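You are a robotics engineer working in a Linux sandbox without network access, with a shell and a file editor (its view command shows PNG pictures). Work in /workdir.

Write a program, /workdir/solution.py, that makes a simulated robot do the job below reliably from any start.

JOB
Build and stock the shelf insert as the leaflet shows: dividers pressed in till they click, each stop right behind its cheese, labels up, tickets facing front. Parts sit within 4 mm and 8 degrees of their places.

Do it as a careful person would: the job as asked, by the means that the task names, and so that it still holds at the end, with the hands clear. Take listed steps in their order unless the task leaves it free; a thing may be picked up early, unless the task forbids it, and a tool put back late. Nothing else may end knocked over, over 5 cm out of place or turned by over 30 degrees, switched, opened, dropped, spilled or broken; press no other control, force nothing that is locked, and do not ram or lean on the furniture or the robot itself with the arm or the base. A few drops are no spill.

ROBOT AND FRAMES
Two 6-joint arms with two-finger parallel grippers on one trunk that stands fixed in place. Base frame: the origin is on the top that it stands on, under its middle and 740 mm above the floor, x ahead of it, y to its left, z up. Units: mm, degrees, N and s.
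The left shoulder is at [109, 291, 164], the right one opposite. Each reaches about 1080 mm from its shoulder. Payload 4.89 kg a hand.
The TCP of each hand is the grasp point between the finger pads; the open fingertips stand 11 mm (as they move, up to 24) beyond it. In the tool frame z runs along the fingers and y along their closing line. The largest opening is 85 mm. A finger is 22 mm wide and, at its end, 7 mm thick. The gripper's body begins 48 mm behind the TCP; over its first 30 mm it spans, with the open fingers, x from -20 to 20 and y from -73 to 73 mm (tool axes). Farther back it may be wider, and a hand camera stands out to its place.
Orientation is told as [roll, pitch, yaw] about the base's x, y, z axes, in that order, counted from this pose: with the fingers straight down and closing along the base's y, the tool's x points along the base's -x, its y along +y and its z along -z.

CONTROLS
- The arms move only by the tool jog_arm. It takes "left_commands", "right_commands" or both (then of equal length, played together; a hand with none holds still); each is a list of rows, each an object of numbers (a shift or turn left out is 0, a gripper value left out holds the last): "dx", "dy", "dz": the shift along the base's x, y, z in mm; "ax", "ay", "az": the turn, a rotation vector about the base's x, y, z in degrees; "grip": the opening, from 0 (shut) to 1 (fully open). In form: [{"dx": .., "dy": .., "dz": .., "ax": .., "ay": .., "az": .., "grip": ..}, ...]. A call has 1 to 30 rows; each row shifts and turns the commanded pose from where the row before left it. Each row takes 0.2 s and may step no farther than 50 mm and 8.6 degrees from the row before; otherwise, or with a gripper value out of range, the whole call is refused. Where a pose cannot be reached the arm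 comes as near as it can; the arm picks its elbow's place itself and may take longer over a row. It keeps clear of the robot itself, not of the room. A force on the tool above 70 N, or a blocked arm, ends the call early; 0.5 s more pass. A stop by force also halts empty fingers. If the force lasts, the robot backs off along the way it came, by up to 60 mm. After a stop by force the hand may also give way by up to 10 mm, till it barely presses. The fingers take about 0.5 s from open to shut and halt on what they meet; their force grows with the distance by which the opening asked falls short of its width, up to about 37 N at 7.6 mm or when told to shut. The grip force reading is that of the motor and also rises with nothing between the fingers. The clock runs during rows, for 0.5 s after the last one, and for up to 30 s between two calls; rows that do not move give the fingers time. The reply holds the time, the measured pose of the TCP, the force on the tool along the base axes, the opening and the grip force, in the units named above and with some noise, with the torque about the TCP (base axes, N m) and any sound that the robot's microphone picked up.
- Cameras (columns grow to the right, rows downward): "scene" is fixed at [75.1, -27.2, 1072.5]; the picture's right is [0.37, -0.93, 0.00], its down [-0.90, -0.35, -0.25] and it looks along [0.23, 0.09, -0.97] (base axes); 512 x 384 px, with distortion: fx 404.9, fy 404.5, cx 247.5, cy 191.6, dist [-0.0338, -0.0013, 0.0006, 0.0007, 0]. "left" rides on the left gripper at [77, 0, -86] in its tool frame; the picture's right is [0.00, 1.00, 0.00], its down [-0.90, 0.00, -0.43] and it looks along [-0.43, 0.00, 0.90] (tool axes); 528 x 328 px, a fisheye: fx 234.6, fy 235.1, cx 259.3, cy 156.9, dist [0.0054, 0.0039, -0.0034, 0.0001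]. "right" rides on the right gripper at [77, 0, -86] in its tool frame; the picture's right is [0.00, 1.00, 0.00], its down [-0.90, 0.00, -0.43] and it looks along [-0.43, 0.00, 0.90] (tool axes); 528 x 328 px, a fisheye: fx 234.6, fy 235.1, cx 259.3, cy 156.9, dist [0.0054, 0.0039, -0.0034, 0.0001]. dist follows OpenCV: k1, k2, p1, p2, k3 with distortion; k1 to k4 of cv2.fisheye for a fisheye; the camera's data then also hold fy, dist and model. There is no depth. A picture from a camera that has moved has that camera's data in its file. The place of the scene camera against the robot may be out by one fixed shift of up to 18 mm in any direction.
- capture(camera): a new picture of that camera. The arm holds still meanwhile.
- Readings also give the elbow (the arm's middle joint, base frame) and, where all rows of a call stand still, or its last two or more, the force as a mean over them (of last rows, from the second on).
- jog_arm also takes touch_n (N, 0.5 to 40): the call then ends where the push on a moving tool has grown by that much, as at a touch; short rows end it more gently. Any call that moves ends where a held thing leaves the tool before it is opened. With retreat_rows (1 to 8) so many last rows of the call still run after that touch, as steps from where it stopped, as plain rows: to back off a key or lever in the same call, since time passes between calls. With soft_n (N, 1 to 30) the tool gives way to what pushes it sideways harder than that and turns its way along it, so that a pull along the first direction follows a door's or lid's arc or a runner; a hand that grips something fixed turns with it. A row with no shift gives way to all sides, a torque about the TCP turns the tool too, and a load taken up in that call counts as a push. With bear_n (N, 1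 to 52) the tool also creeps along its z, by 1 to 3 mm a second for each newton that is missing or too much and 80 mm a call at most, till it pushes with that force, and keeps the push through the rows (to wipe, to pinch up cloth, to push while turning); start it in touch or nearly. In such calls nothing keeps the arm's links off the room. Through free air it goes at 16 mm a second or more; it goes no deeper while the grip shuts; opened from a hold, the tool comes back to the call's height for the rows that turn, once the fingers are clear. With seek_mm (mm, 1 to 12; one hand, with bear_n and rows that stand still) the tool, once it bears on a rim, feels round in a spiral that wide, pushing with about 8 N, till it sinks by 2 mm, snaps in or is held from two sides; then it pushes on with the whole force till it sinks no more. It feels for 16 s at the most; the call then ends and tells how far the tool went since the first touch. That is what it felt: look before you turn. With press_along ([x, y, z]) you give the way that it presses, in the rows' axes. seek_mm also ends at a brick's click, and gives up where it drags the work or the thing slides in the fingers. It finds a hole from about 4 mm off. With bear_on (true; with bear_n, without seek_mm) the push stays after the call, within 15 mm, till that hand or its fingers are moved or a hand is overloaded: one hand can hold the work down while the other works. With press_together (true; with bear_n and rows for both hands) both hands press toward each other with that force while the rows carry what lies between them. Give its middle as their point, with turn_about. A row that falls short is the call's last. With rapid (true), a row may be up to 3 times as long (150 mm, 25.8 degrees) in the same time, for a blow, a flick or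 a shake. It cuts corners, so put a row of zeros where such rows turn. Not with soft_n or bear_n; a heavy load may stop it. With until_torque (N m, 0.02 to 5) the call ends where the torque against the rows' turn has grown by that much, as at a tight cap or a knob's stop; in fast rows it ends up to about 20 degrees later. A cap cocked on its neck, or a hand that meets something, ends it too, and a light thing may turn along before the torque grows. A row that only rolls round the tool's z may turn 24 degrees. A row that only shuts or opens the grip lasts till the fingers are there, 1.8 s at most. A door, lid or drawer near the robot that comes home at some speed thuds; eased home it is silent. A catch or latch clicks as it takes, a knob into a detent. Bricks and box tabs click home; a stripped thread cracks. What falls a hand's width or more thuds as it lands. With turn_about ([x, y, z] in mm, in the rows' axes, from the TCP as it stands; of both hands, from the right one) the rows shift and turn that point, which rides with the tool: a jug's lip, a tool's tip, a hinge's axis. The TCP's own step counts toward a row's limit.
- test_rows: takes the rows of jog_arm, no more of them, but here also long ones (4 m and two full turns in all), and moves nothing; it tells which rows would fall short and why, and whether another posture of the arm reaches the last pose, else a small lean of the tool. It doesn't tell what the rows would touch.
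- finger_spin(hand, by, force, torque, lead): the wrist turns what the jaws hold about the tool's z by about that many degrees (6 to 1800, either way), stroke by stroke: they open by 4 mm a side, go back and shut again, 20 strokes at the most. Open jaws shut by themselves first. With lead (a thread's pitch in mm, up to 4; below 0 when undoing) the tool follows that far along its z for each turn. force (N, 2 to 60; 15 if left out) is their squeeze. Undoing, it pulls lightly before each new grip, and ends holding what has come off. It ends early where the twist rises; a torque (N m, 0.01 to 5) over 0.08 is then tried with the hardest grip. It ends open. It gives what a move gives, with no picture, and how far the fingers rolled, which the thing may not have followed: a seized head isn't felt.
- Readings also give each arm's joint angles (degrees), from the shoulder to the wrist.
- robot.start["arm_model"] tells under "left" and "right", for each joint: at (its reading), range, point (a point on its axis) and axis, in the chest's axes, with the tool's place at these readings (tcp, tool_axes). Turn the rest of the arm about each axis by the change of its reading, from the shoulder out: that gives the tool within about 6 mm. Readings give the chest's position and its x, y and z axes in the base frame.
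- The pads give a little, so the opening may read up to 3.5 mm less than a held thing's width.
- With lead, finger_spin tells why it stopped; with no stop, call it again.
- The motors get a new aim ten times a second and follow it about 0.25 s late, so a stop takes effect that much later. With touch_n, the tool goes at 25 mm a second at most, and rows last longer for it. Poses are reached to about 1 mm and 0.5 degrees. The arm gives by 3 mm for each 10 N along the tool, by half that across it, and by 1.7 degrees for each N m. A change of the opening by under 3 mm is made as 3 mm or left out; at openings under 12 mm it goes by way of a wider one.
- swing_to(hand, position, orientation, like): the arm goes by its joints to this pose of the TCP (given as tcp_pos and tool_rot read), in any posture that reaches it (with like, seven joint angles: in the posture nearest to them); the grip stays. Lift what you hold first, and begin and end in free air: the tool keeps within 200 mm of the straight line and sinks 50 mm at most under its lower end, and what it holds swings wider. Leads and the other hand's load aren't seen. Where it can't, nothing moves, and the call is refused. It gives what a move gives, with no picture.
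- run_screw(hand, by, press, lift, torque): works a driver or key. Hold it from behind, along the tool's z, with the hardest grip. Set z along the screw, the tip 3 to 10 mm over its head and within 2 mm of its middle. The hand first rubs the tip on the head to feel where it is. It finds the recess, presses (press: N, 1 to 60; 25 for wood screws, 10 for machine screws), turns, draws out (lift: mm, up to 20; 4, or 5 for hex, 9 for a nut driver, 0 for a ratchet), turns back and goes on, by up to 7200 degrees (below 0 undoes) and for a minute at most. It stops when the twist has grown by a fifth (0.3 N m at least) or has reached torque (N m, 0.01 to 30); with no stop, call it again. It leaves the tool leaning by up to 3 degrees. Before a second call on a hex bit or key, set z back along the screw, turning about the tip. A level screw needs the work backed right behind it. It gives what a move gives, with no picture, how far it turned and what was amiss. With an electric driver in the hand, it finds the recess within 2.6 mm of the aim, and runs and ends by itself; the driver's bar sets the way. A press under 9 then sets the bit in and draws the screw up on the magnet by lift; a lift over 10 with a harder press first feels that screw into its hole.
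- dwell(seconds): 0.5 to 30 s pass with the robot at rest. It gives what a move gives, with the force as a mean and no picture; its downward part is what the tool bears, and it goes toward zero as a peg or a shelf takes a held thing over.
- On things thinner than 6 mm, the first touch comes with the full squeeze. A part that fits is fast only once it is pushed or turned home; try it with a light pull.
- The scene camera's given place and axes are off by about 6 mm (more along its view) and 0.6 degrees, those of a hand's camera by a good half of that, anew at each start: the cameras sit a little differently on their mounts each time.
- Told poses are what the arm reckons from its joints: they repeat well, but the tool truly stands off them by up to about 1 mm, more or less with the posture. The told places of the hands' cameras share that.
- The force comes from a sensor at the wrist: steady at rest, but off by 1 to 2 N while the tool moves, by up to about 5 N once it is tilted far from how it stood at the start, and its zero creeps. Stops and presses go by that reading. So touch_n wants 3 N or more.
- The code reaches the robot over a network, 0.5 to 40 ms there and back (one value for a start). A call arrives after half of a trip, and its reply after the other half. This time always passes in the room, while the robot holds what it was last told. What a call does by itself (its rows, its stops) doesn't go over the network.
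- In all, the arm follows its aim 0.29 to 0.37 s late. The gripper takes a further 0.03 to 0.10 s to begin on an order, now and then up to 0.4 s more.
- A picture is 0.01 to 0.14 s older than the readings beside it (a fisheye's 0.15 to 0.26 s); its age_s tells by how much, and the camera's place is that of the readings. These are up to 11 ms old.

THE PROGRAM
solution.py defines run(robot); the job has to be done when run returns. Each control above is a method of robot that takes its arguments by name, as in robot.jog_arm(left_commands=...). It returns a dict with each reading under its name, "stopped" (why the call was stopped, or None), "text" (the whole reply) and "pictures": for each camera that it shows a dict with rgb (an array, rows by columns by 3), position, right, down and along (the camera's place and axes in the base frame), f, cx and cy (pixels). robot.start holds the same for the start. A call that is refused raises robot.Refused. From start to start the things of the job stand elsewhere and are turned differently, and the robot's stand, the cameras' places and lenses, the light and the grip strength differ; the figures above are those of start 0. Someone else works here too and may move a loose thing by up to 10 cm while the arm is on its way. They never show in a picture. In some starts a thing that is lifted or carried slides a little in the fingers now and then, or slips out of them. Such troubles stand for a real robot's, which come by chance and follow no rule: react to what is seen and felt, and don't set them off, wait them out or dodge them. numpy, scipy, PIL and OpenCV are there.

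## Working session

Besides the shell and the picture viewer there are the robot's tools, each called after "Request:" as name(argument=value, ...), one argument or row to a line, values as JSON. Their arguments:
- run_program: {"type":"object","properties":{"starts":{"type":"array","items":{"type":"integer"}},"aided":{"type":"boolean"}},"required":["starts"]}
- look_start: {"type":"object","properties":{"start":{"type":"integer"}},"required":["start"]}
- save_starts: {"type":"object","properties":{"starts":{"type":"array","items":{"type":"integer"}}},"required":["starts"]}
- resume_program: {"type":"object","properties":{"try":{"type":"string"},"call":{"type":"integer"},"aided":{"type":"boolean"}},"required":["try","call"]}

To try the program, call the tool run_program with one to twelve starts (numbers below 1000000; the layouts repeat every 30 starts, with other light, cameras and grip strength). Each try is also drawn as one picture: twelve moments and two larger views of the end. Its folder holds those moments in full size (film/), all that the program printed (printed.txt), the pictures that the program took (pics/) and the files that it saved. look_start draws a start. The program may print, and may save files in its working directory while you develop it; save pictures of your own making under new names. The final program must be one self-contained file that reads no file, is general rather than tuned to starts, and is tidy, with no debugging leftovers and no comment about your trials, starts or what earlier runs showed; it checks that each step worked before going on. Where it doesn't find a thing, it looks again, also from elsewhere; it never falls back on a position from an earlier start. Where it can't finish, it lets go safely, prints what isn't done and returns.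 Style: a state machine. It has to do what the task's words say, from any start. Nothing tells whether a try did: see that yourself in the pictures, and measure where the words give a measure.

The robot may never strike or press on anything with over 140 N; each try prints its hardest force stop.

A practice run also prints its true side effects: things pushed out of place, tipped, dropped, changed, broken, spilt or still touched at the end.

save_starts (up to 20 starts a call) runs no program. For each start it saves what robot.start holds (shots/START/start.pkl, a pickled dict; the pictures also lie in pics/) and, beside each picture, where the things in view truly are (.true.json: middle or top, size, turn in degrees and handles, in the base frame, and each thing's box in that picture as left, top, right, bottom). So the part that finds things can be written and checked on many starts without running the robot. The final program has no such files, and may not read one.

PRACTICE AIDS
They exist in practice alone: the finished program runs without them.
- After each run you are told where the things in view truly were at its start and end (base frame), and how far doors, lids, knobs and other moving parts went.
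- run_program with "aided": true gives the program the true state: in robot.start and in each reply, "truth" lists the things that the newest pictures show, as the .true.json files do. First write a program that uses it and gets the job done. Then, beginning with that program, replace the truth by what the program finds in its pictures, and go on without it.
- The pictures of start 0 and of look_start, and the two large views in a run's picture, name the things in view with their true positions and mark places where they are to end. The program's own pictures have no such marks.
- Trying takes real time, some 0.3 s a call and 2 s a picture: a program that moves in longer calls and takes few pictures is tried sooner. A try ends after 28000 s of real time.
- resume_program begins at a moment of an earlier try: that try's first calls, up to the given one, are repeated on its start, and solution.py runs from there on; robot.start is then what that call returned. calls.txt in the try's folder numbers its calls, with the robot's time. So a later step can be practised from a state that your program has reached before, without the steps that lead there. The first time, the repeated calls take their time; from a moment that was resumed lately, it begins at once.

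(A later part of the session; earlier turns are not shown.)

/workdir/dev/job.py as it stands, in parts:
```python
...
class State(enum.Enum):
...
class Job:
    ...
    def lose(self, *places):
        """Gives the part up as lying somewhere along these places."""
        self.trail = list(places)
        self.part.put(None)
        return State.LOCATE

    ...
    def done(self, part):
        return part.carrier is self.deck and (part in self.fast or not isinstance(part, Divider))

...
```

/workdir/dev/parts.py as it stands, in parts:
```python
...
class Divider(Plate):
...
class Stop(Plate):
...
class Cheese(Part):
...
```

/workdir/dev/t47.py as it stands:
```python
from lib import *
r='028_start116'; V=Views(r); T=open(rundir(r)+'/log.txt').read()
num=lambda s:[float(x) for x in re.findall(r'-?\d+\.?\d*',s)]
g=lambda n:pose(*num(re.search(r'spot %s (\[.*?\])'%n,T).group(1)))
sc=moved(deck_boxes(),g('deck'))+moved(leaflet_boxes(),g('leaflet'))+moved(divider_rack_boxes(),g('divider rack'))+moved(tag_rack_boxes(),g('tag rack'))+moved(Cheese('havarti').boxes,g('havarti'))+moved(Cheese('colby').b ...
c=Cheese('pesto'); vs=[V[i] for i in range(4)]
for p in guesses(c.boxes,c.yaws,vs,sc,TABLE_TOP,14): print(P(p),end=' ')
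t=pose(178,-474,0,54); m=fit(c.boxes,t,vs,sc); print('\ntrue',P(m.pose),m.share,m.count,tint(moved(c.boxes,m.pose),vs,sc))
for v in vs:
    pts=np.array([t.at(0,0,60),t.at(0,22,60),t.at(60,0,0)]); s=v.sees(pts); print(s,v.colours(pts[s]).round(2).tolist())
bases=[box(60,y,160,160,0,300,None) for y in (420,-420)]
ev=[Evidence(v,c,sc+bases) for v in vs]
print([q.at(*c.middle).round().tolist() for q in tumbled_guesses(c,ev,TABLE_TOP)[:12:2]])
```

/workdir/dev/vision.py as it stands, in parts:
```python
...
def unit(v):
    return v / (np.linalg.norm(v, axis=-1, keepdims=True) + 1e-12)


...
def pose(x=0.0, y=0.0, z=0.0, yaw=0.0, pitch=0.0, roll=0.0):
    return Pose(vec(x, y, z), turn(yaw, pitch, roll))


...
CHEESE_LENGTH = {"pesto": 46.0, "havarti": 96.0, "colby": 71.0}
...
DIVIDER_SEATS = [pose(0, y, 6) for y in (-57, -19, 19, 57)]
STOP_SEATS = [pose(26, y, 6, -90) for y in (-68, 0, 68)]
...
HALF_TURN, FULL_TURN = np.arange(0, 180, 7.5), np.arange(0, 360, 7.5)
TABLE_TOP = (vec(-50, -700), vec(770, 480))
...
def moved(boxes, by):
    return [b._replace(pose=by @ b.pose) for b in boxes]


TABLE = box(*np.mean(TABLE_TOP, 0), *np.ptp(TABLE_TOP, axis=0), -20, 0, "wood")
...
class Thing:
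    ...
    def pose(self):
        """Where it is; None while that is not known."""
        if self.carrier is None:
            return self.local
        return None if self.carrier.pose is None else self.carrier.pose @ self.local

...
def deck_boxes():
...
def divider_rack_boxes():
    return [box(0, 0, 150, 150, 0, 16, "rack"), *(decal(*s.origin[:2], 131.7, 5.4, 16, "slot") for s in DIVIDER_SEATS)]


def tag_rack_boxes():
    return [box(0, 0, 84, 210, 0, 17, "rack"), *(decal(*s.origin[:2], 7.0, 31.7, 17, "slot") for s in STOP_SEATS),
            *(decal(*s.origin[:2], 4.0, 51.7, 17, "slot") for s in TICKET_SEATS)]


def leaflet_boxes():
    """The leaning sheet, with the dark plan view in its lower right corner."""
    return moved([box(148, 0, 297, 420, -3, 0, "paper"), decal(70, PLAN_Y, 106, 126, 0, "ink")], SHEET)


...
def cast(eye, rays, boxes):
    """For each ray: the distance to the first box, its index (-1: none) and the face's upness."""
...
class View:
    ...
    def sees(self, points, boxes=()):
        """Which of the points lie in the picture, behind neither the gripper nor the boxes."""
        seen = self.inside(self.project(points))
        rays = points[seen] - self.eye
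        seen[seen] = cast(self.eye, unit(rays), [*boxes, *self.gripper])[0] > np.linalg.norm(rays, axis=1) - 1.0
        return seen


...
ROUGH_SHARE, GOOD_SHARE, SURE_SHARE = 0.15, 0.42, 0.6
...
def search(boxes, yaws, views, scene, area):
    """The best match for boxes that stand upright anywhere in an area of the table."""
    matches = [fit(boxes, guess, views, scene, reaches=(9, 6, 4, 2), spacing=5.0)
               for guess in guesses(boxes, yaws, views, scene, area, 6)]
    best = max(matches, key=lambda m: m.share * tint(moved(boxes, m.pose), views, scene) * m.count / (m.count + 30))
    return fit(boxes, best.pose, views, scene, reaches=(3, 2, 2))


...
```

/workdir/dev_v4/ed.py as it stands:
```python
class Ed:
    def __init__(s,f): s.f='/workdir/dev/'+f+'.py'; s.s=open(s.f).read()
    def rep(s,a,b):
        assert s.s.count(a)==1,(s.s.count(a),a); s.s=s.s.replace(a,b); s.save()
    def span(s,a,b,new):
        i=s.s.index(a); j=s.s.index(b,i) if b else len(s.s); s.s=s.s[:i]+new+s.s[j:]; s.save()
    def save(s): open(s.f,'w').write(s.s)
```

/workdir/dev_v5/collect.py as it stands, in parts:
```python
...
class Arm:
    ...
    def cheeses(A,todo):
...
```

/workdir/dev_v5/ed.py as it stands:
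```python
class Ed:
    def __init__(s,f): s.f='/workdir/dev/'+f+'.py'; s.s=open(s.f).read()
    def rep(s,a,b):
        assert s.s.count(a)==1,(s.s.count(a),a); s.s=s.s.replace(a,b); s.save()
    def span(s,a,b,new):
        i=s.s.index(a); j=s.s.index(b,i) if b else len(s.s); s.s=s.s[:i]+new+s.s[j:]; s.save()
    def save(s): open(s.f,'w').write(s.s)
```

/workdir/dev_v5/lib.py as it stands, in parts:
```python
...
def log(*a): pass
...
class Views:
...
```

```bash
cd /workdir/dev; python3 - <<'E'
from ed import Ed
e=Ed('vision')
e.rep('''            seen = view.sees(points, solid)
''','''            seen = view.sees(points, solid)
            if z < 80:  # Beyond the table's edge, the floor may have any colour.
                seen[seen] = cast(view.eye, unit(points[seen] - view.eye), [TABLE])[1] == 0
''')
e=Ed('arm')
e.rep("(380, 250, 0)])","(380, 200, 0)])")
e=Ed('job')
e.rep('''        """Finds the deck, the leaflet, the racks and the cheeses."""
''','''        """Finds the deck, the leaflet, the racks and the cheeses; a cheese that two rounds miss counts as lost."""
''')
e.rep('''            if not wanted:
                return State.READ
''','''            if not wanted or (enough < GOOD_SHARE and set(wanted) <= set(self.cheeses)):
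                return State.READ
''')
e.span('''        """Picks the first part that is not in yet."""''','''    def done(''','''        """Picks a part that is lost, else one that is in the way, else the first that is not in yet."""
        lost = [part for part in self.parts if part.pose is None]
        self.part = next(iter(lost + self.in_the_way + [part for part in self.parts if not self.done(part)]), None)
        if self.part is None:
            return State.INSPECT
        if lost:
            return self.lose(self.deck.pose.origin)
        return State.TAMP if self.part.carrier is self.deck and not self.in_the_way else State.APPROACH

''')
E
python3 t47.py | head -1 | cut -c1-150
cat > t48.py <<'E'
from lib import *
from multiprocessing import Pool
num=lambda s:[float(x) for x in re.findall(r'-?\d+\.?\d*',s)]
def one(r):
    V=Views(r); T=open(r+'/log.txt').read(); vs=[V[i] for i in range(4)]; sc=[]; out=[]
    J=[('deck',deck_boxes(),FULL_TURN),('leaflet',leaflet_boxes(),np.arange(-45,46,7.5)),('divider rack',divider_rack_boxes()+[b for s in DIVIDER_SEATS for b in moved(Divider().boxes,s)],HALF_TURN),('tag rack',tag_rack_boxes()+[b for s in STOP_SEATS for b in moved(Stop().boxes,s)],FULL_TURN)]+[(n,Cheese(n).boxes,HALF_TURN) for n in CHEESE_LENGTH]
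    for n,B,Y in J:
        old=num(re.findall(r'spot %s (\[.*?\] \S+)'%n,T)[-1]); m=search(B,Y,vs,sc,TABLE_TOP); sc+=moved(B,m.pose)
        d=np.hypot(*(m.pose.origin[:2]-old[:2])); out.append('%s %.2f%s'%(n[:4],m.share,' MOVED %.0f'%d if d>4 else ''))
    return os.path.basename(r)+' '+' '.join(out)
R=[d for p in ('020','027','028') for d in sorted(glob.glob('/workdir/runs/%s_*'%p))]+['/workdir/runs/023_start64']
print(*Pool(4).map(one,R),sep='\n')
E
python3 t48.py
```

```text
[178.0 -476.0 0.0|52.5 0.0 0.0] [474.0 148.0 0.0|127.5 0.0 0.0] [474.0 148.0 0.0|37.5 0.0 0.0] [478.0 148.0 0.0|172.5 0.0 0.0] [182.0 -476.0 0.0|157.5
020_start32 deck 0.95 MOVED 5 leaf 0.56 divi 0.93 tag  0.82 pest 0.83 hava 0.91 colb 0.72
020_start38 deck 0.91 MOVED 5 leaf 0.46 divi 0.85 tag  0.72 pest 0.67 hava 0.86 colb 0.64
020_start39 deck 0.91 MOVED 5 leaf 0.64 divi 0.91 tag  0.70 pest 0.80 hava 0.93 colb 0.59
020_start40 deck 0.93 leaf 0.59 divi 0.92 tag  0.77 pest 0.80 hava 0.99 colb 0.70
020_start41 deck 0.95 MOVED 4 leaf 0.54 divi 0.89 tag  0.78 pest 0.70 hava 0.98 colb 0.61
020_start42 deck 0.93 leaf 0.46 divi 0.86 tag  0.70 pest 0.88 hava 1.00 colb 0.75
020_start43 deck 0.95 leaf 0.56 divi 0.82 tag  0.72 pest 0.78 hava 0.97 colb 0.80
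020_start44 deck 0.94 leaf 0.50 divi 0.91 tag  0.79 pest 0.75 hava 0.91 colb 0.84
027_start1009 deck 0.90 leaf 0.59 divi 0.89 tag  0.73 pest 0.82 hava 0.66 colb 0.70
027_start1022 deck 0.94 MOVED 9 leaf 0.55 divi 0.86 tag  0.79 pest 0.83 hava 0.92 colb 0.83
027_start52 deck 0.98 MOVED 7 leaf 0.58 divi 0.93 tag  0.81 pest 0.96 hava 0.89 colb 0.86
027_start57 deck 0.96 MOVED 4 leaf 0.59 divi 0.92 tag  0.86 pest 0.97 hava 0.99 colb 0.82
028_start101 deck 0.95 MOVED 6 leaf 0.57 divi 0.91 tag  0.83 pest 0.72 hava 0.99 colb 0.73
028_start116 deck 0.97 leaf 0.53 divi 0.93 tag  0.83 pest 0.91 MOVED 324 hava 0.99 colb 0.77
028_start118 deck 0.96 MOVED 6 leaf 0.55 divi 0.95 tag  0.80 pest 0.84 hava 0.98 colb 0.85
028_start91 deck 0.94 leaf 0.65 divi 0.93 tag  0.65 pest 0.74 hava 0.88 colb 0.69
028_start92 deck 0.92 MOVED 7 leaf 0.57 divi 0.89 tag  0.85 pest 0.96 hava 0.97 colb 0.66
023_start64 deck 0.96 leaf 0.61 divi 0.91 tag  0.79 pest 0.73 hava 1.00 colb 0.81
```

```bash
cd /workdir; ls; wc -l dev/*.py | tail -40
```

```text
dev
dev_old
dev_v2
dev_v3
dev_v4
dev_v5
pics
runs
shots
solution.py
start0
tmp
    15 dev/t16.py
     8 dev/t17.py
    21 dev/t18.py
    18 dev/t19.py
    11 dev/t2.py
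    24 dev/t20.py
    14 dev/t21.py
    26 dev/t22.py
    17 dev/t23.py
    16 dev/t24.py
    12 dev/t25.py
    47 dev/t3.py
    11 dev/t30.py
     7 dev/t31.py
     5 dev/t32.py
    37 dev/t33.py
    45 dev/t34.py
    58 dev/t35.py
    33 dev/t36.py
     8 dev/t37.py
    34 dev/t38.py
    20 dev/t39.py
    13 dev/t4.py
     6 dev/t40.py
     8 dev/t41.py
    14 dev/t42.py
    13 dev/t43.py
    14 dev/t44.py
    14 dev/t45.py
    26 dev/t46.py
    13 dev/t47.py
    12 dev/t48.py
    12 dev/t5.py
    20 dev/t6.py
    12 dev/t7.py
    13 dev/t8.py
    24 dev/t9.py
     7 dev/views.py
   623 dev/vision.py
  3474 total
```

```bash
cd /workdir; cat dev/job.py
```

```text
# ---------------------------------------------------------------- the job

class State(enum.Enum):
    CLEAR = enum.auto()
    SURVEY = enum.auto()
    READ = enum.auto()
    CHOOSE = enum.auto()
    APPROACH = enum.auto()
    GRASP = enum.auto()
    CARRY = enum.auto()
    INSERT = enum.auto()
    PRESS = enum.auto()
    TAMP = enum.auto()
    SET_DOWN = enum.auto()
    CHECK = enum.auto()
    LOCATE = enum.auto()
    NUDGE = enum.auto()
    MAKE_ROOM = enum.auto()
    HAND_OVER = enum.auto()
    PUT_ASIDE = enum.auto()
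    INSPECT = enum.auto()
    STOW = enum.auto()


class Stuck(Exception):
    """The job cannot go on."""


Find = namedtuple("Find", "local carrier certainty unread")

MEETINGS = [pose(x, y, 230, yaw) for yaw in (0, -25, 25) for x, y in ((360, 0), (420, 0), (330, 80), (330, -80))]
HEADROOM, HOVER, NUDGE, STEEPEST = 22.0, 70.0, 38.0, 52.0
SURE_COLOUR = 0.7
MAX_TRIES, MAX_INSPECTIONS = 36, 4
SLOT_DEPTH, ENTRY = DECK_TOP - SLOT_FLOOR, 6.5
SLOT_PECKS = [(0, 0), (0, 0), (0, -0.9), (0, 0.9), (1.4, 0), (-1.4, 0), (1.4, 0.9), (-1.4, -0.9), (1.4, -0.9),
              (-1.4, 0.9), (0, -1.7), (0, 1.7), (2.8, 0), (-2.8, 0), (4.2, 0), (-4.2, 0)]
LANE_PECKS = [(0, 0), (2, 0), (-2, 0), (0, 2), (0, -2), (4, 0), (-4, 0), (0, 0)]


class Job:
    """The state machine: each on_<state> method does its state's work, checks it and returns the next state."""

    def __init__(self, robot):
        self.troubles = (Stuck, robot.Refused, ValueError)
        self.left, self.right = Arm(robot, "left"), Arm(robot, "right")
        self.arm, self.calibrated = self.scout, set()
        self.deck = Thing("deck", deck_boxes())
        self.leaflet = Thing("leaflet", leaflet_boxes(), np.arange(-45, 46, 7.5))
        self.divider_rack = Thing("divider rack", divider_rack_boxes(), HALF_TURN)
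        self.tag_rack = Thing("tag rack", tag_rack_boxes())
        self.dividers, self.stops = [Divider() for _ in DIVIDER_SEATS], [Stop() for _ in STOP_SEATS]
        self.tickets, self.cheeses = [Ticket(n) for n in CHEESE_LENGTH], [Cheese(n) for n in CHEESE_LENGTH]
        self.parts = self.dividers + self.stops + self.tickets + self.cheeses
        self.fixtures = [self.deck, self.divider_rack, self.tag_rack]
        self.bases = [box(*arm.base[:2], 160, 160, 0, 300, None) for arm in (self.left, self.right)]
        self.rack(self.dividers, DIVIDER_SEATS, self.divider_rack)
        self.rack(self.stops, STOP_SEATS, self.tag_rack)
        self.views, self.tries, self.inspections = [], Counter(), 0
        self.part, self.grasp, self.second_go = None, None, False
        self.fast = set()  # the dividers that are pressed home
        self.trail = []  # the places along which the part may have fallen
        self.misses, self.nudged = [], []  # the grasps that have failed, and the nudges that were tried
        self.in_the_way = []  # the parts to be put aside before the job goes on

    def run(self):
        state = State.CLEAR
        try:
            while state is not None:
                state = getattr(self, "on_" + state.name.lower())()
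        except self.troubles as trouble:
            print("Stopped:", trouble)
            self.let_go()
        missing = [part.name for part in self.parts if not self.done(part)]
        print("Not done: " + ", ".join(missing) if missing else "The shelf insert is built and stocked.")

    def let_go(self):
        """Puts down what the hand holds and takes the hand away."""
        with contextlib.suppress(*self.troubles):
            if self.part is not None and self.part.carrier is self.arm and self.holding():
                self.on_put_aside()
        with contextlib.suppress(*self.troubles):
            self.on_stow()

    def count_try(self):
        self.tries[self.part] += 1
        if self.tries[self.part] > MAX_TRIES:
            raise Stuck(f"the {self.part.name} could not be put in")

    # ----- what is where

    @staticmethod
    def rack(parts, seats, rack):
        for part, seat in zip(parts, seats):
            part.home = (seat, rack)
            part.put(seat, rack)

    def assembly(self, thing):
        """A thing's boxes and those of what rides on it, in its own frame."""
        return thing.boxes + [b for p in self.parts if p.carrier is thing for b in moved(p.boxes, p.local)]

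    def scene(self, *without):
        """The boxes of all known things but these and what rides on them."""
        return [b for t in (self.leaflet, *self.fixtures, *self.parts)
                if t not in without and t.carrier not in without for b in t.placed()]

    def refit(self, thing, views):
        """Corrects a thing's place and heading from pictures; tells whether it was there."""
        level = Pose(thing.pose.origin, EYE)
        match = fit(moved(self.assembly(thing), ~level @ thing.pose), level, views, self.scene(thing))
        there = match.share > GOOD_SHARE and match.count > 30
        log("refit", thing.name, P(~level @ match.pose), round(match.share, 2), match.count)
        if there:
            thing.put(match.pose @ ~level @ thing.pose)
        return there

    def spot(self, thing, views, area=TABLE_TOP, enough=GOOD_SHARE):
        """Searches pictures for a thing that stands on the table; tells whether it was found."""
        match = search(self.assembly(thing), thing.yaws, views, self.scene(thing), area)
        log("spot", thing.name, P(match.pose), round(match.share, 2), match.count)
        if match.share < (enough if self.arm in self.calibrated else ROUGH_SHARE) or match.count < 60:
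            return False
        former_yaw = 0.0 if thing.pose is None else thing.pose.yaw
        turned = thing.yaws is HALF_TURN and abs(wrap(match.pose.yaw - former_yaw)) > 90
        thing.put(match.pose @ pose(yaw=180 * turned))
        return True

    def tour(self, poses):
        """Pictures from those of the poses that the hand can safely reach."""
        return [self.arm.look() for hand in poses
                if self.clearance(hand, MAX_OPENING) > 8 and self.arm.can_travel(hand) and self.arm.travel(hand)]

    def find(self, thing):
        """Looks for the deck or a rack round its last place, then over the whole table."""
        self.rise(250)
        centre = thing.pose.origin
        if self.spot(thing, self.tour(self.arm.viewpoints(centre, 290)), (centre[:2] - 150, centre[:2] + 150)):
            return
        if not any(self.spot(thing, self.tour(poses)) for poses in self.arm.surveys()):
            raise Stuck(f"the {thing.name} was not found")

    def follow(self, views):
        """Corrects the places of the things that stand free, and seeks those that should be in view but are not."""
        for thing in self.fixtures + [c for c in self.cheeses if c.carrier is None and c.pose is not None]:
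            centre = thing.pose.origin
            if sum(view.sees(centre[None])[0] for view in views) > 1 and not self.refit(thing, views):
                self.spot(thing, views, (centre[:2] - 130, centre[:2] + 130))

    def verify(self, part, place, views):
        """Whether pictures show a part in a place."""
        match = refine(part, place, views, self.scene(part), (6, 4, 3, 2, 2))
        log("verify", part.name, P(~place @ match.pose), round(match.share, 2), match.count)
        return match.share > GOOD_SHARE and match.count > 40 and part.is_at(match.pose, place)

    def lose(self, *places):
        """Gives the part up as lying somewhere along these places."""
        self.trail = list(places)
        self.part.put(None)
        return State.LOCATE

    def dropped(self):
        return self.lose(self.trail[0], self.arm.pose.origin)

    # ----- the arms

    @property
    def other(self):
        return self.left if self.arm is self.right else self.right

    @property
    def scout(self):
        """The arm that looks over the whole table: the right one, unless its camera is the more overexposed."""
        return self.left if self.right.camera.dazzle > self.left.camera.dazzle + 0.03 else self.right

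    def arms_for(self, point):
        """Both arms, the better first: by reach, by how well its camera sees, and by which is at work already."""
        def drawback(arm):
            return abs(np.linalg.norm(point - arm.base) - 480) + 2500 * arm.camera.dazzle - 150 * (arm is self.arm)

        return sorted((self.left, self.right), key=drawback)

    def use(self, arm):
        """Parks the other arm beside the table and brings this one over the deck."""
        if arm is not self.arm:
            self.rise()
            self.arm.park()
            self.arm = arm
            if not (arm.unpark() and arm.travel(self.deck.pose @ pose(z=300), MAX_OPENING)):
                raise Stuck(f"the {arm.side} arm cannot come to the deck")
        if arm not in self.calibrated and not self.calibrate([]):
            self.find(self.deck)
            if not self.calibrate([]):
                raise Stuck(f"the {arm.side} camera does not show the deck clearly")

    def calibrate(self, views):
        """Finds how the camera sits on the hand from views of the deck, high and low and from three sides."""
        side, deck, camera = self.arm.sign * 90, self.deck, self.arm.camera
        if not views:
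            views = self.tour([deck.pose @ pose(0, y, 320, -side) for y in (-side * 1.2, side * 1.6)])
            camera.balance(views)
        views = views + self.tour([deck.pose @ pose(20, 0, 145, yaw) for yaw in (-side, 0, side)])
        match = fit(self.assembly(deck), deck.pose, views, self.scene(deck), ON_TABLE, (12, 8, 5, 3, 2, 2), 3.0, True)
        log("calibrate", P(match.pose), match.share, camera.mount)
        if match.share < SURE_SHARE:
            camera.mount[:] = 0
            return False
        deck.put(match.pose)
        self.calibrated.add(self.arm)
        return True

    def clearance(self, hand, opening):
        """The least distance from the hand to the table and to any thing but the part."""
        boxes = moved(hand_boxes(opening), hand)
        near = [b for b in self.scene(self.part, self.arm) if b.half.min() > 0.1
                and distance(hand.at(0, 0, 100)[None], [b])[0] < 250]
        return min(outline(boxes)[:, 2].min(), gap(boxes, [MAST, *near]))

    def over(self, hand):
        """The pose straight above at which the hand and its load clear all things."""
        load = hand_boxes(0) + [b for p in self.parts if p.carrier is self.arm for b in moved(p.boxes, p.local)]
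        top = outline(self.scene(self.leaflet, self.arm), 20.0)[:, 2].max()
        return hand.shifted(UP * max(0.0, top + HEADROOM - outline(moved(load, hand))[:, 2].min()))

    def rise(self, height=0.0):
        hand = self.over(self.arm.aim)
        hand = hand.shifted(UP * max(0.0, height - hand.origin[2]))
        if hand.origin[2] > self.arm.aim.origin[2] + 1:
            self.arm.move(hand)

    def can_go(self, hand, *further):
        return self.arm.can_travel(self.over(hand), hand, *further)

    def go(self, hand, opening=None):
        """Crosses the table above all things and comes down to a pose."""
        return self.arm.travel(self.over(hand), opening) and self.arm.move(hand)

    def hand_for(self, place):
        return place @ ~self.part.local

    def holding(self):
        return self.arm.opening > max(self.grasp.width - 4.5, 1.2)

    def take(self, arm, grasp):
        """Closes a hand on the part; tells whether the fingers halted at its width."""
        arm.grip(0 if grasp.width < 12 else grasp.width - 8)
        if max(grasp.width - 4.5, 1.2) < arm.opening < grasp.width + 2.5:
            self.part.put(self.part.squared(~arm.pose @ self.part.pose), arm)
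            return True
        arm.grip(grasp.opening)
        return False

    def feel(self, place, start, end=-3.0):
        """Lowers the held part over a place from one height towards another; tells at which it came to rest."""
        arm, above = self.arm, self.hand_for(place.shifted(start * UP))
        arm.move(arm.aim.shifted(UP * max(0.0, above.origin[2] - arm.aim.origin[2])), above)
        if self.holding():
            arm.move(self.hand_for(place.shifted(end * UP)), step=3.0, touch_n=5)
        log("at", P(~place @ self.part.pose))
        return (self.part.pose.origin - place.origin)[2]

    # ----- the states: getting to know the table

    def on_clear(self):
        """Takes both hands up and away from the table's things."""
        for arm in (self.left, self.right):
            x, y, z = arm.aim.origin
            if not arm.move(Pose(vec(min(x, 450), y, max(z, 350)), arm.aim.axes), opening=MAX_OPENING):
                raise Stuck(f"the {arm.side} hand cannot rise")
        self.other.park()
        return State.SURVEY

    def on_survey(self):
        """Finds the deck, the leaflet, the racks and the cheeses; a cheese that two rounds miss counts as lost."""
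        wanted = [self.leaflet, *self.fixtures, *self.cheeses]
        for poses, enough in zip(self.arm.surveys() * 2, np.linspace(GOOD_SHARE, ROUGH_SHARE, 4)):
            self.views = self.views[-4:] * bool(self.calibrated) + self.tour(poses)
            self.arm.camera.balance(self.views)
            if self.calibrated or (self.spot(self.deck, self.views) and self.calibrate(self.views)):
                wanted = [t for t in wanted if t.pose is None and not self.spot(t, self.views, enough=enough)]
            if not wanted or (enough < GOOD_SHARE and set(wanted) <= set(self.cheeses)):
                return State.READ
        raise Stuck("not found: " + ", ".join(t.name for t in wanted))

    def on_read(self):
        """Takes the lanes' order from the leaflet's plan view, and tells the tickets apart by colour."""
        def drawn(order):
            patches = [decal(56, PLAN_Y + PLAN_PITCH * (i - 1), 16, 20, 0.5, c.name) for i, c in enumerate(order)]
            return tint(moved(patches, self.leaflet.pose @ SHEET), self.views, self.scene(self.leaflet))

        def racked(order):
            boxes = [b for t, seat in zip(order, TICKET_SEATS) for b in moved(t.boxes, self.tag_rack.pose @ seat)]
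            return tint(boxes, self.views, self.scene())

        lanes = max(itertools.permutations(self.cheeses), key=drawn)
        self.rack(max(itertools.permutations(self.tickets), key=racked), TICKET_SEATS, self.tag_rack)
        log("lanes", [c.name for c in lanes], np.sort([drawn(o) for o in itertools.permutations(self.cheeses)])[-2:])
        for divider, y in zip(self.dividers, DIVIDER_YS):
            divider.target = pose(DIVIDER_X, y, SLOT_FLOOR)
        for cheese, ticket, stop in zip(self.cheeses, self.tickets, self.stops):
            y = LANE_YS[lanes.index(cheese)]
            stop_x = min(x for x in STOP_XS if x - 3 > LIP_BACK + cheese.size[0])
            stop.target, ticket.target = pose(stop_x, y, SLOT_FLOOR, -90), pose(TICKET_X, y, SLOT_FLOOR, -90)
            cheese.target = pose((LIP_BACK + stop_x - 3) / 2, y, DECK_TOP)
        self.parts[-3:] = lanes[0], lanes[2], lanes[1]
        self.left.obstacles = self.right.obstacles = [MAST, *self.leaflet.placed()]
< truncated lines 308-535 >
...deck)
        loose = [part for part in self.parts if part not in self.fast]
        self.part = next((part for part in loose if not self.verify(part, part.pose, views)), None)
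        if self.part is None:
            return State.STOW
        if self.inspections > MAX_INSPECTIONS:
            self.part.put(None)
            raise Stuck(f"the {self.part.name} does not show in its place")
        return self.lose(self.part.pose.origin)

    def on_stow(self):
        """Lifts the hand clear, which ends the job."""
        self.arm.move(self.arm.aim.shifted(UP * max(0.0, 300 - self.arm.aim.origin[2])))

    # ----- the states: getting back a part that has fallen or been moved

    def likely_spots(self):
        """Lists of spots where the lost part may lie: at the end of its trail, along that, anywhere on the table."""
        yield self.trail[-1:]
        trail, views = np.linspace(self.trail[-1], self.trail[0], 4), []
        area = (trail.min(0)[:2] - 150, trail.max(0)[:2] + 150)
        near = self.arms_for(trail[0])[0]
        along = [near.viewpoints(point, 240, [yaw])[0] for point, yaw in zip(trail, (-90, 0, 90, 0))]
        for arm, poses in [(near, along)] + [(self.scout, poses) for poses in self.scout.surveys()]:
            self.use(arm)
            self.rise(240)
            views += self.tour(poses)
            self.follow(views)
            evidence = [Evidence(view, self.part, self.scene() + self.bases) for view in views]
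            guessed = tumbled_guesses(self.part, evidence, area)[:12] if views else []
            yield [guess.at(*self.part.middle) for guess in guessed] + self.trail
            area = TABLE_TOP

    def on_locate(self):
        """Looks closely at one likely spot after the other, and asks for less as the search goes on."""
        part, finds = self.part, []
        self.count_try()
        self.rise(130)
        self.arm.grip(MAX_OPENING)
        for enough, spots in zip((SURE_SHARE, 0.5, GOOD_SHARE, GOOD_SHARE), self.likely_spots()):
            tried = []
            for spot in spots:
                if all(np.linalg.norm((spot - other)[:2]) > 45 for other in tried):
                    log("guess", part.name, spot)
                    tried.append(spot)
                    finds += self.examine(spot)
                    if any(find.certainty > SURE_SHARE for find in finds):
                        break
            if any(find.certainty > enough for find in finds):
                best = max(finds, key=lambda find: find.certainty)
                part.put(best.local, best.carrier)
                part.unread = best.unread
                part.sightings.append(part.pose.at(*part.middle))
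                return State.CHOOSE
        raise Stuck(f"the {part.name} was not found")

    def close_views(self, spot):
        """Pictures of a spot from several sides; from farther off, or by the other arm, where it is hard to reach."""
        views, height = [], max(np.clip(spot[2], 0, 100) + 80, self.over(pose()).origin[2])
        nearest = 65 if isinstance(self.part, Cheese) else 30
        for arm, back in itertools.product(self.arms_for(spot), (nearest, 130, 190, 250)):
            poses = list(filter(arm.within, arm.viewpoints(spot, height + back / 3 - 10, (-135, -45, 45, 135), back)))
            if len(views) < 3 and poses:
                self.use(arm)
                views += self.tour(poses)
        return views

    def examine(self, spot):
        """Looks closely at a spot; lists how the part lies, if the pictures show it there."""
        part, views = self.part, self.close_views(spot)
        if len(views) < 2:
            return []
        self.follow(views)
        seats = [(local, thing) for local, thing in filter(None, ((part.target, self.deck), part.home))
                 if np.linalg.norm(((thing.pose @ local).origin - spot)[:2]) < 60]
        for local, thing in seats:
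            if self.verify(part, thing.pose @ local, views):
                return [Find(local, thing, 1.0, False)]
        hints = [thing.pose @ local @ pose(z=z) for local, thing in seats for z in (6, 12)]
        match, colour = locate(part, views, self.scene() + self.bases, (spot[:2] - 60, spot[:2] + 60), hints)
        log("located", part.name, P(match.pose), round(match.share, 2), match.count, "colour", round(colour, 2), "marks", round(part.marks(match, views, self.scene()), 3))
        if match.count < 0.4 * len(views) * (part.size[0] + part.size[2]):
            return []
        unread = isinstance(part, Ticket) and part.marks(match, views, self.scene()) <= 0
        return [Find(match.pose, None, match.share * min(1.0, colour / SURE_COLOUR), unread)]

    def nudges(self):
        """Poses of the shut hand on the part or behind it, with a shift that takes it to the open; the best first."""
        part = self.part
        points, middle = face_points(part.placed(), 3.0)[0], part.pose.at(*part.middle)
        foot = points[:, 2].min()
        walls = [MAST, *self.bases, *(b for b in self.scene(part) if b.half.min() > 0.1
                                      and outline([b])[:, 2].max() > foot + 3)]

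        def room(way):
            gaps = np.array([distance(points[::5] + way * length, walls) for length in (6, 12, 24, NUDGE, 80, 130)])
            blocked = np.maximum.accumulate(np.mean(gaps == 0, 1))
            return np.max((np.minimum(gaps, 30).mean(1) - 300 * blocked)[3:] - vec(0, 4, 8))

        def on_top(_):
            return vec(*middle[:2], points[np.linalg.norm((points - middle)[:, :2], axis=1) < 12, 2].max())

        def behind(way):
            band = points[np.abs((points - middle) @ np.cross(UP, way)) < 9]
            back = (middle - band) @ way
            return vec(*(middle - way * (back.max() + 16))[:2], band[back > back.max() - 4, 2].min() + 1.5)

        ways = [unit(axis * (1 - UP)) for axis in AXES @ part.pose.axes.T if abs(axis[2]) < 0.9]
        ways += [turn(angle)[:, 0] for angle in range(0, 360, 15)]
        holds = (on_top, behind) if abs(part.pose.axes[2, 1]) > 0.97 else (behind, on_top)
        for way, hold, yaw in itertools.product(sorted(ways, key=room, reverse=True)[:14], holds, (90, 270, 0, 180)):
            hand = Pose(hold(way) + finger_reach(0) * UP, turn(bearing(way) + yaw))
            if hold is on_top or gap(moved(hand_boxes(0), hand), part.placed()) > 1:
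                yield hand, way, hold is on_top

    def on_nudge(self):
        """Drags or pushes a part that leaves the fingers no room, in a way that has not been in vain before."""
        middle = self.part.pose.at(*self.part.middle)
        nearest = min(self.fixtures, key=lambda thing: distance(middle[None], thing.placed())[0])
        lie = (~nearest.pose).at(*middle)
        in_vain = [(way, drag) for former, way, drag in self.nudged if np.linalg.norm(former - lie) < 14]
        if len(in_vain) > 3:
            return State.MAKE_ROOM
        for (hand, way, drag), arm in itertools.product(self.nudges(), self.arms_for(middle)):
            shift = way * (NUDGE if drag else NUDGE + 9)
            if (any(drag == dragged and way @ went > 0.85 for went, dragged in in_vain) or not arm.within(hand)
                    or min(self.clearance(hand.shifted(share * shift), 0) for share in (0, 0.5, 1)) < 0.5):
                continue
            self.use(arm)
            if self.can_go(hand, hand.shifted(shift)):
                log("drag" if drag else "push", P(hand), shift)
                self.nudged.append((lie, way, drag))
                self.go(hand @ pose(z=30), 0)
                arm.move(hand @ pose(z=-6 * drag), step=4.0, touch_n=4)
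                arm.move(arm.aim.shifted(shift), step=3.0, **({"bear_n": 5} if drag else {"touch_n": 8}))
                arm.move(arm.aim.shifted(-3 * way + 3 * UP))
                return self.lose(middle + NUDGE * way)
        return State.MAKE_ROOM

    def on_make_room(self):
        """Has the nearest loose neighbour of a hemmed-in part put aside, and then the part."""
        part = self.part
        gaps = {other: gap(other.placed(), part.placed()) for other in self.parts
                if other is not part and other not in self.fast and other not in self.in_the_way}
        nearest = min(gaps, key=lambda other: gaps[other] + 30 * isinstance(other, Ticket), default=None)
        if nearest is None or gaps[nearest] > 60:
            raise Stuck(f"the {part.name} cannot be taken as it lies")
        self.in_the_way, self.nudged = [nearest, *(self.in_the_way or [part])], []
        return State.CHOOSE

    def meeting(self, place, lean=0.0):
        """The part's pose at a meeting place: its top leans to the free hand as far as the holding hand leans away."""
        part, sign = self.part, self.arm.sign
        hand = (~part.local).axes[:, 2]
        up, across = unit(hand + UP), sign * unit(hand - UP)
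        return place @ pose(roll=-sign * lean) @ ~Pose(part.middle, np.c_[np.cross(across, up), across, up])

    def read_ticket(self, place):
        """Shows a ticket's hidden face to the other hand's camera, to learn which edge is its top."""
        part, giver, taker = self.part, self.arm, self.other
        if not giver.travel(self.hand_for(self.meeting(place, 30))):
            return
        eyes = [place @ pose(roll=giver.sign * 55) @ pose(z=70, yaw=yaw) for yaw in (0, 180)]
        eye = next((eye for eye in eyes if taker.can_travel(eye)), None)
        if eye is not None and taker.travel(eye, MAX_OPENING):
            views = [taker.look()]
            ways = [part.about_middle(turn(0, pitch)) for pitch in (0, 180)]
            log("read", [part.marks(Match(part.pose @ way, 1, 0), views, []) for way in ways])
            way = max(ways, key=lambda w: part.marks(Match(part.pose @ w, 1.0, 0), views, []))
            part.put(part.local @ way, giver)
            part.unread = False
        taker.unpark()

    def on_hand_over(self):
        """Passes a plate to the other hand, which takes it by its faces at the top edge."""
        part, giver, taker = self.part, self.arm, self.other
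        self.rise(MEETINGS[0].origin[2])
        taker.unpark()
        for place in MEETINGS:
            if not (self.holding() and giver.can_travel(self.hand_for(self.meeting(place)))):
                continue
            if part.unread:
                self.read_ticket(place)
            if part.unread or not giver.travel(self.hand_for(self.meeting(place))):
                continue
            target = self.deck.pose @ part.target
            grasps = sorted(part.second_grasps(~part.local, self.grasp.opening),
                            key=lambda g: g.cost + abs(taker.polar(target @ g.hand)[3]) / 150)
            for grasp in grasps:
                hand = part.pose @ grasp.hand
                if taker.within(target @ grasp.hand) and taker.can_travel(hand @ pose(z=HOVER), hand):
                    return self.pass_over(grasp)
        taker.park()
        return State.PUT_ASIDE if self.holding() else self.dropped()

    def pass_over(self, grasp):
        """The free hand takes the plate, and both cameras show how it then sits in the fingers."""
        part, giver, taker = self.part, self.arm, self.other
        hand = part.pose @ grasp.hand
        log("pass", P(giver.pose), P(hand), P(grasp.hand))
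        taker.travel(hand @ pose(z=HOVER), grasp.opening + 6)
        taker.move(hand, touch_n=6)
        if np.linalg.norm(taker.pose.origin - hand.origin) > 4 or not self.take(taker, grasp):
            taker.move(hand @ pose(z=120))
            taker.park()
            giver.move(giver.aim)
            return State.PUT_ASIDE if self.holding() else self.dropped()
        giver.grip(self.grasp.opening + 4)
        giver.move(giver.aim @ pose(z=50))
        giver.grip(MAX_OPENING)
        views = [giver.look(), taker.look()]
        hands = [b for view in views for b in view.gripper]
        match = fit(part.boxes, part.pose, views, self.scene(part) + hands, (0, 1, 2, 4), spacing=1.5)
        log("passed", P(~part.pose @ match.pose), round(match.share, 2), match.count)
        if match.share > GOOD_SHARE:
            part.put(part.squared(~taker.pose @ match.pose), taker)
        giver.move(giver.aim @ pose(z=80))
        giver.park()
        self.arm, self.grasp, self.trail = taker, grasp, [hand.origin]
        return State.CARRY

    def free_places(self):
        """Poses for the held part on the bare table, resting the way that its grasp is meant for."""
        part, scene = self.part, self.scene(self.arm)
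        spots = np.array([vec(x, y, 30) for x in range(220, 580, 30) for y in range(-600, 400, 30)])
        room = np.minimum(distance(spots, [MAST, *scene]), distance(spots + 150 * UP, self.leaflet.placed()) - 100)
        reach = np.linalg.norm(spots - self.arm.base, axis=1)
        far = np.min([np.linalg.norm(spots - arm.base, axis=1) for arm in (self.left, self.right)], 0)
        merit = (np.minimum(room, 110) - np.maximum(0, 320 - far) - 0.1 * np.abs(reach - 450)
                 - 0.1 * np.linalg.norm(spots - self.deck.pose.origin, axis=1))
        axes = swing(part.pose.axes @ self.grasp.rest, UP) @ part.pose.axes
        for spot, yaw in itertools.product(spots[np.argsort(-merit)[:12]], (0, 45, -45, 90, -90, 135, -135, 180)):
            place = Pose(spot - turn(yaw) @ axes @ part.middle, turn(yaw) @ axes)
            yield place.shifted(-UP * outline(moved(part.boxes, place), 2.0)[:, 2].min())

    def can_put_down(self, place):
        hand, opening = self.hand_for(place), self.grasp.opening
        backed_off = hand @ pose(z=HOVER)
        return (self.clearance(hand.shifted(8 * UP), opening) > 2 and self.clearance(backed_off, opening) > 25
                and self.can_go(hand, backed_off))

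    def leads_on(self, place):
        """Whether the part can be taken from a place by a grasp with fewer steps to follow than the present one."""
        grasps = itertools.chain(*(self.clear_grasps(self.arm, place, steps) for steps in range(self.grasp.steps)))
        return any(self.can_fetch(place @ grasp.hand) for grasp in itertools.islice(grasps, 2))

    def on_put_aside(self):
        """Lays the part on the bare table, to take it anew from there."""
        part, arm = self.part, self.arm
        self.rise()
        places = itertools.chain(filter(self.leads_on, self.free_places()), self.free_places())
        place = next(filter(self.can_put_down, places), None)
        if place is None:
            raise Stuck(f"there is no room to put the {part.name} down")
        log("aside", P(place), P(self.hand_for(place)))
        self.go(self.hand_for(place.shifted(25 * UP)))
        if not self.holding():
            return self.dropped()
        self.feel(place, 25, -6)
        arm.grip(self.grasp.opening)
        spot = part.pose.at(*part.middle)
        arm.move(arm.aim @ pose(z=HOVER))
        return self.lose(spot)


def run(robot):
    Job(robot).run()
```

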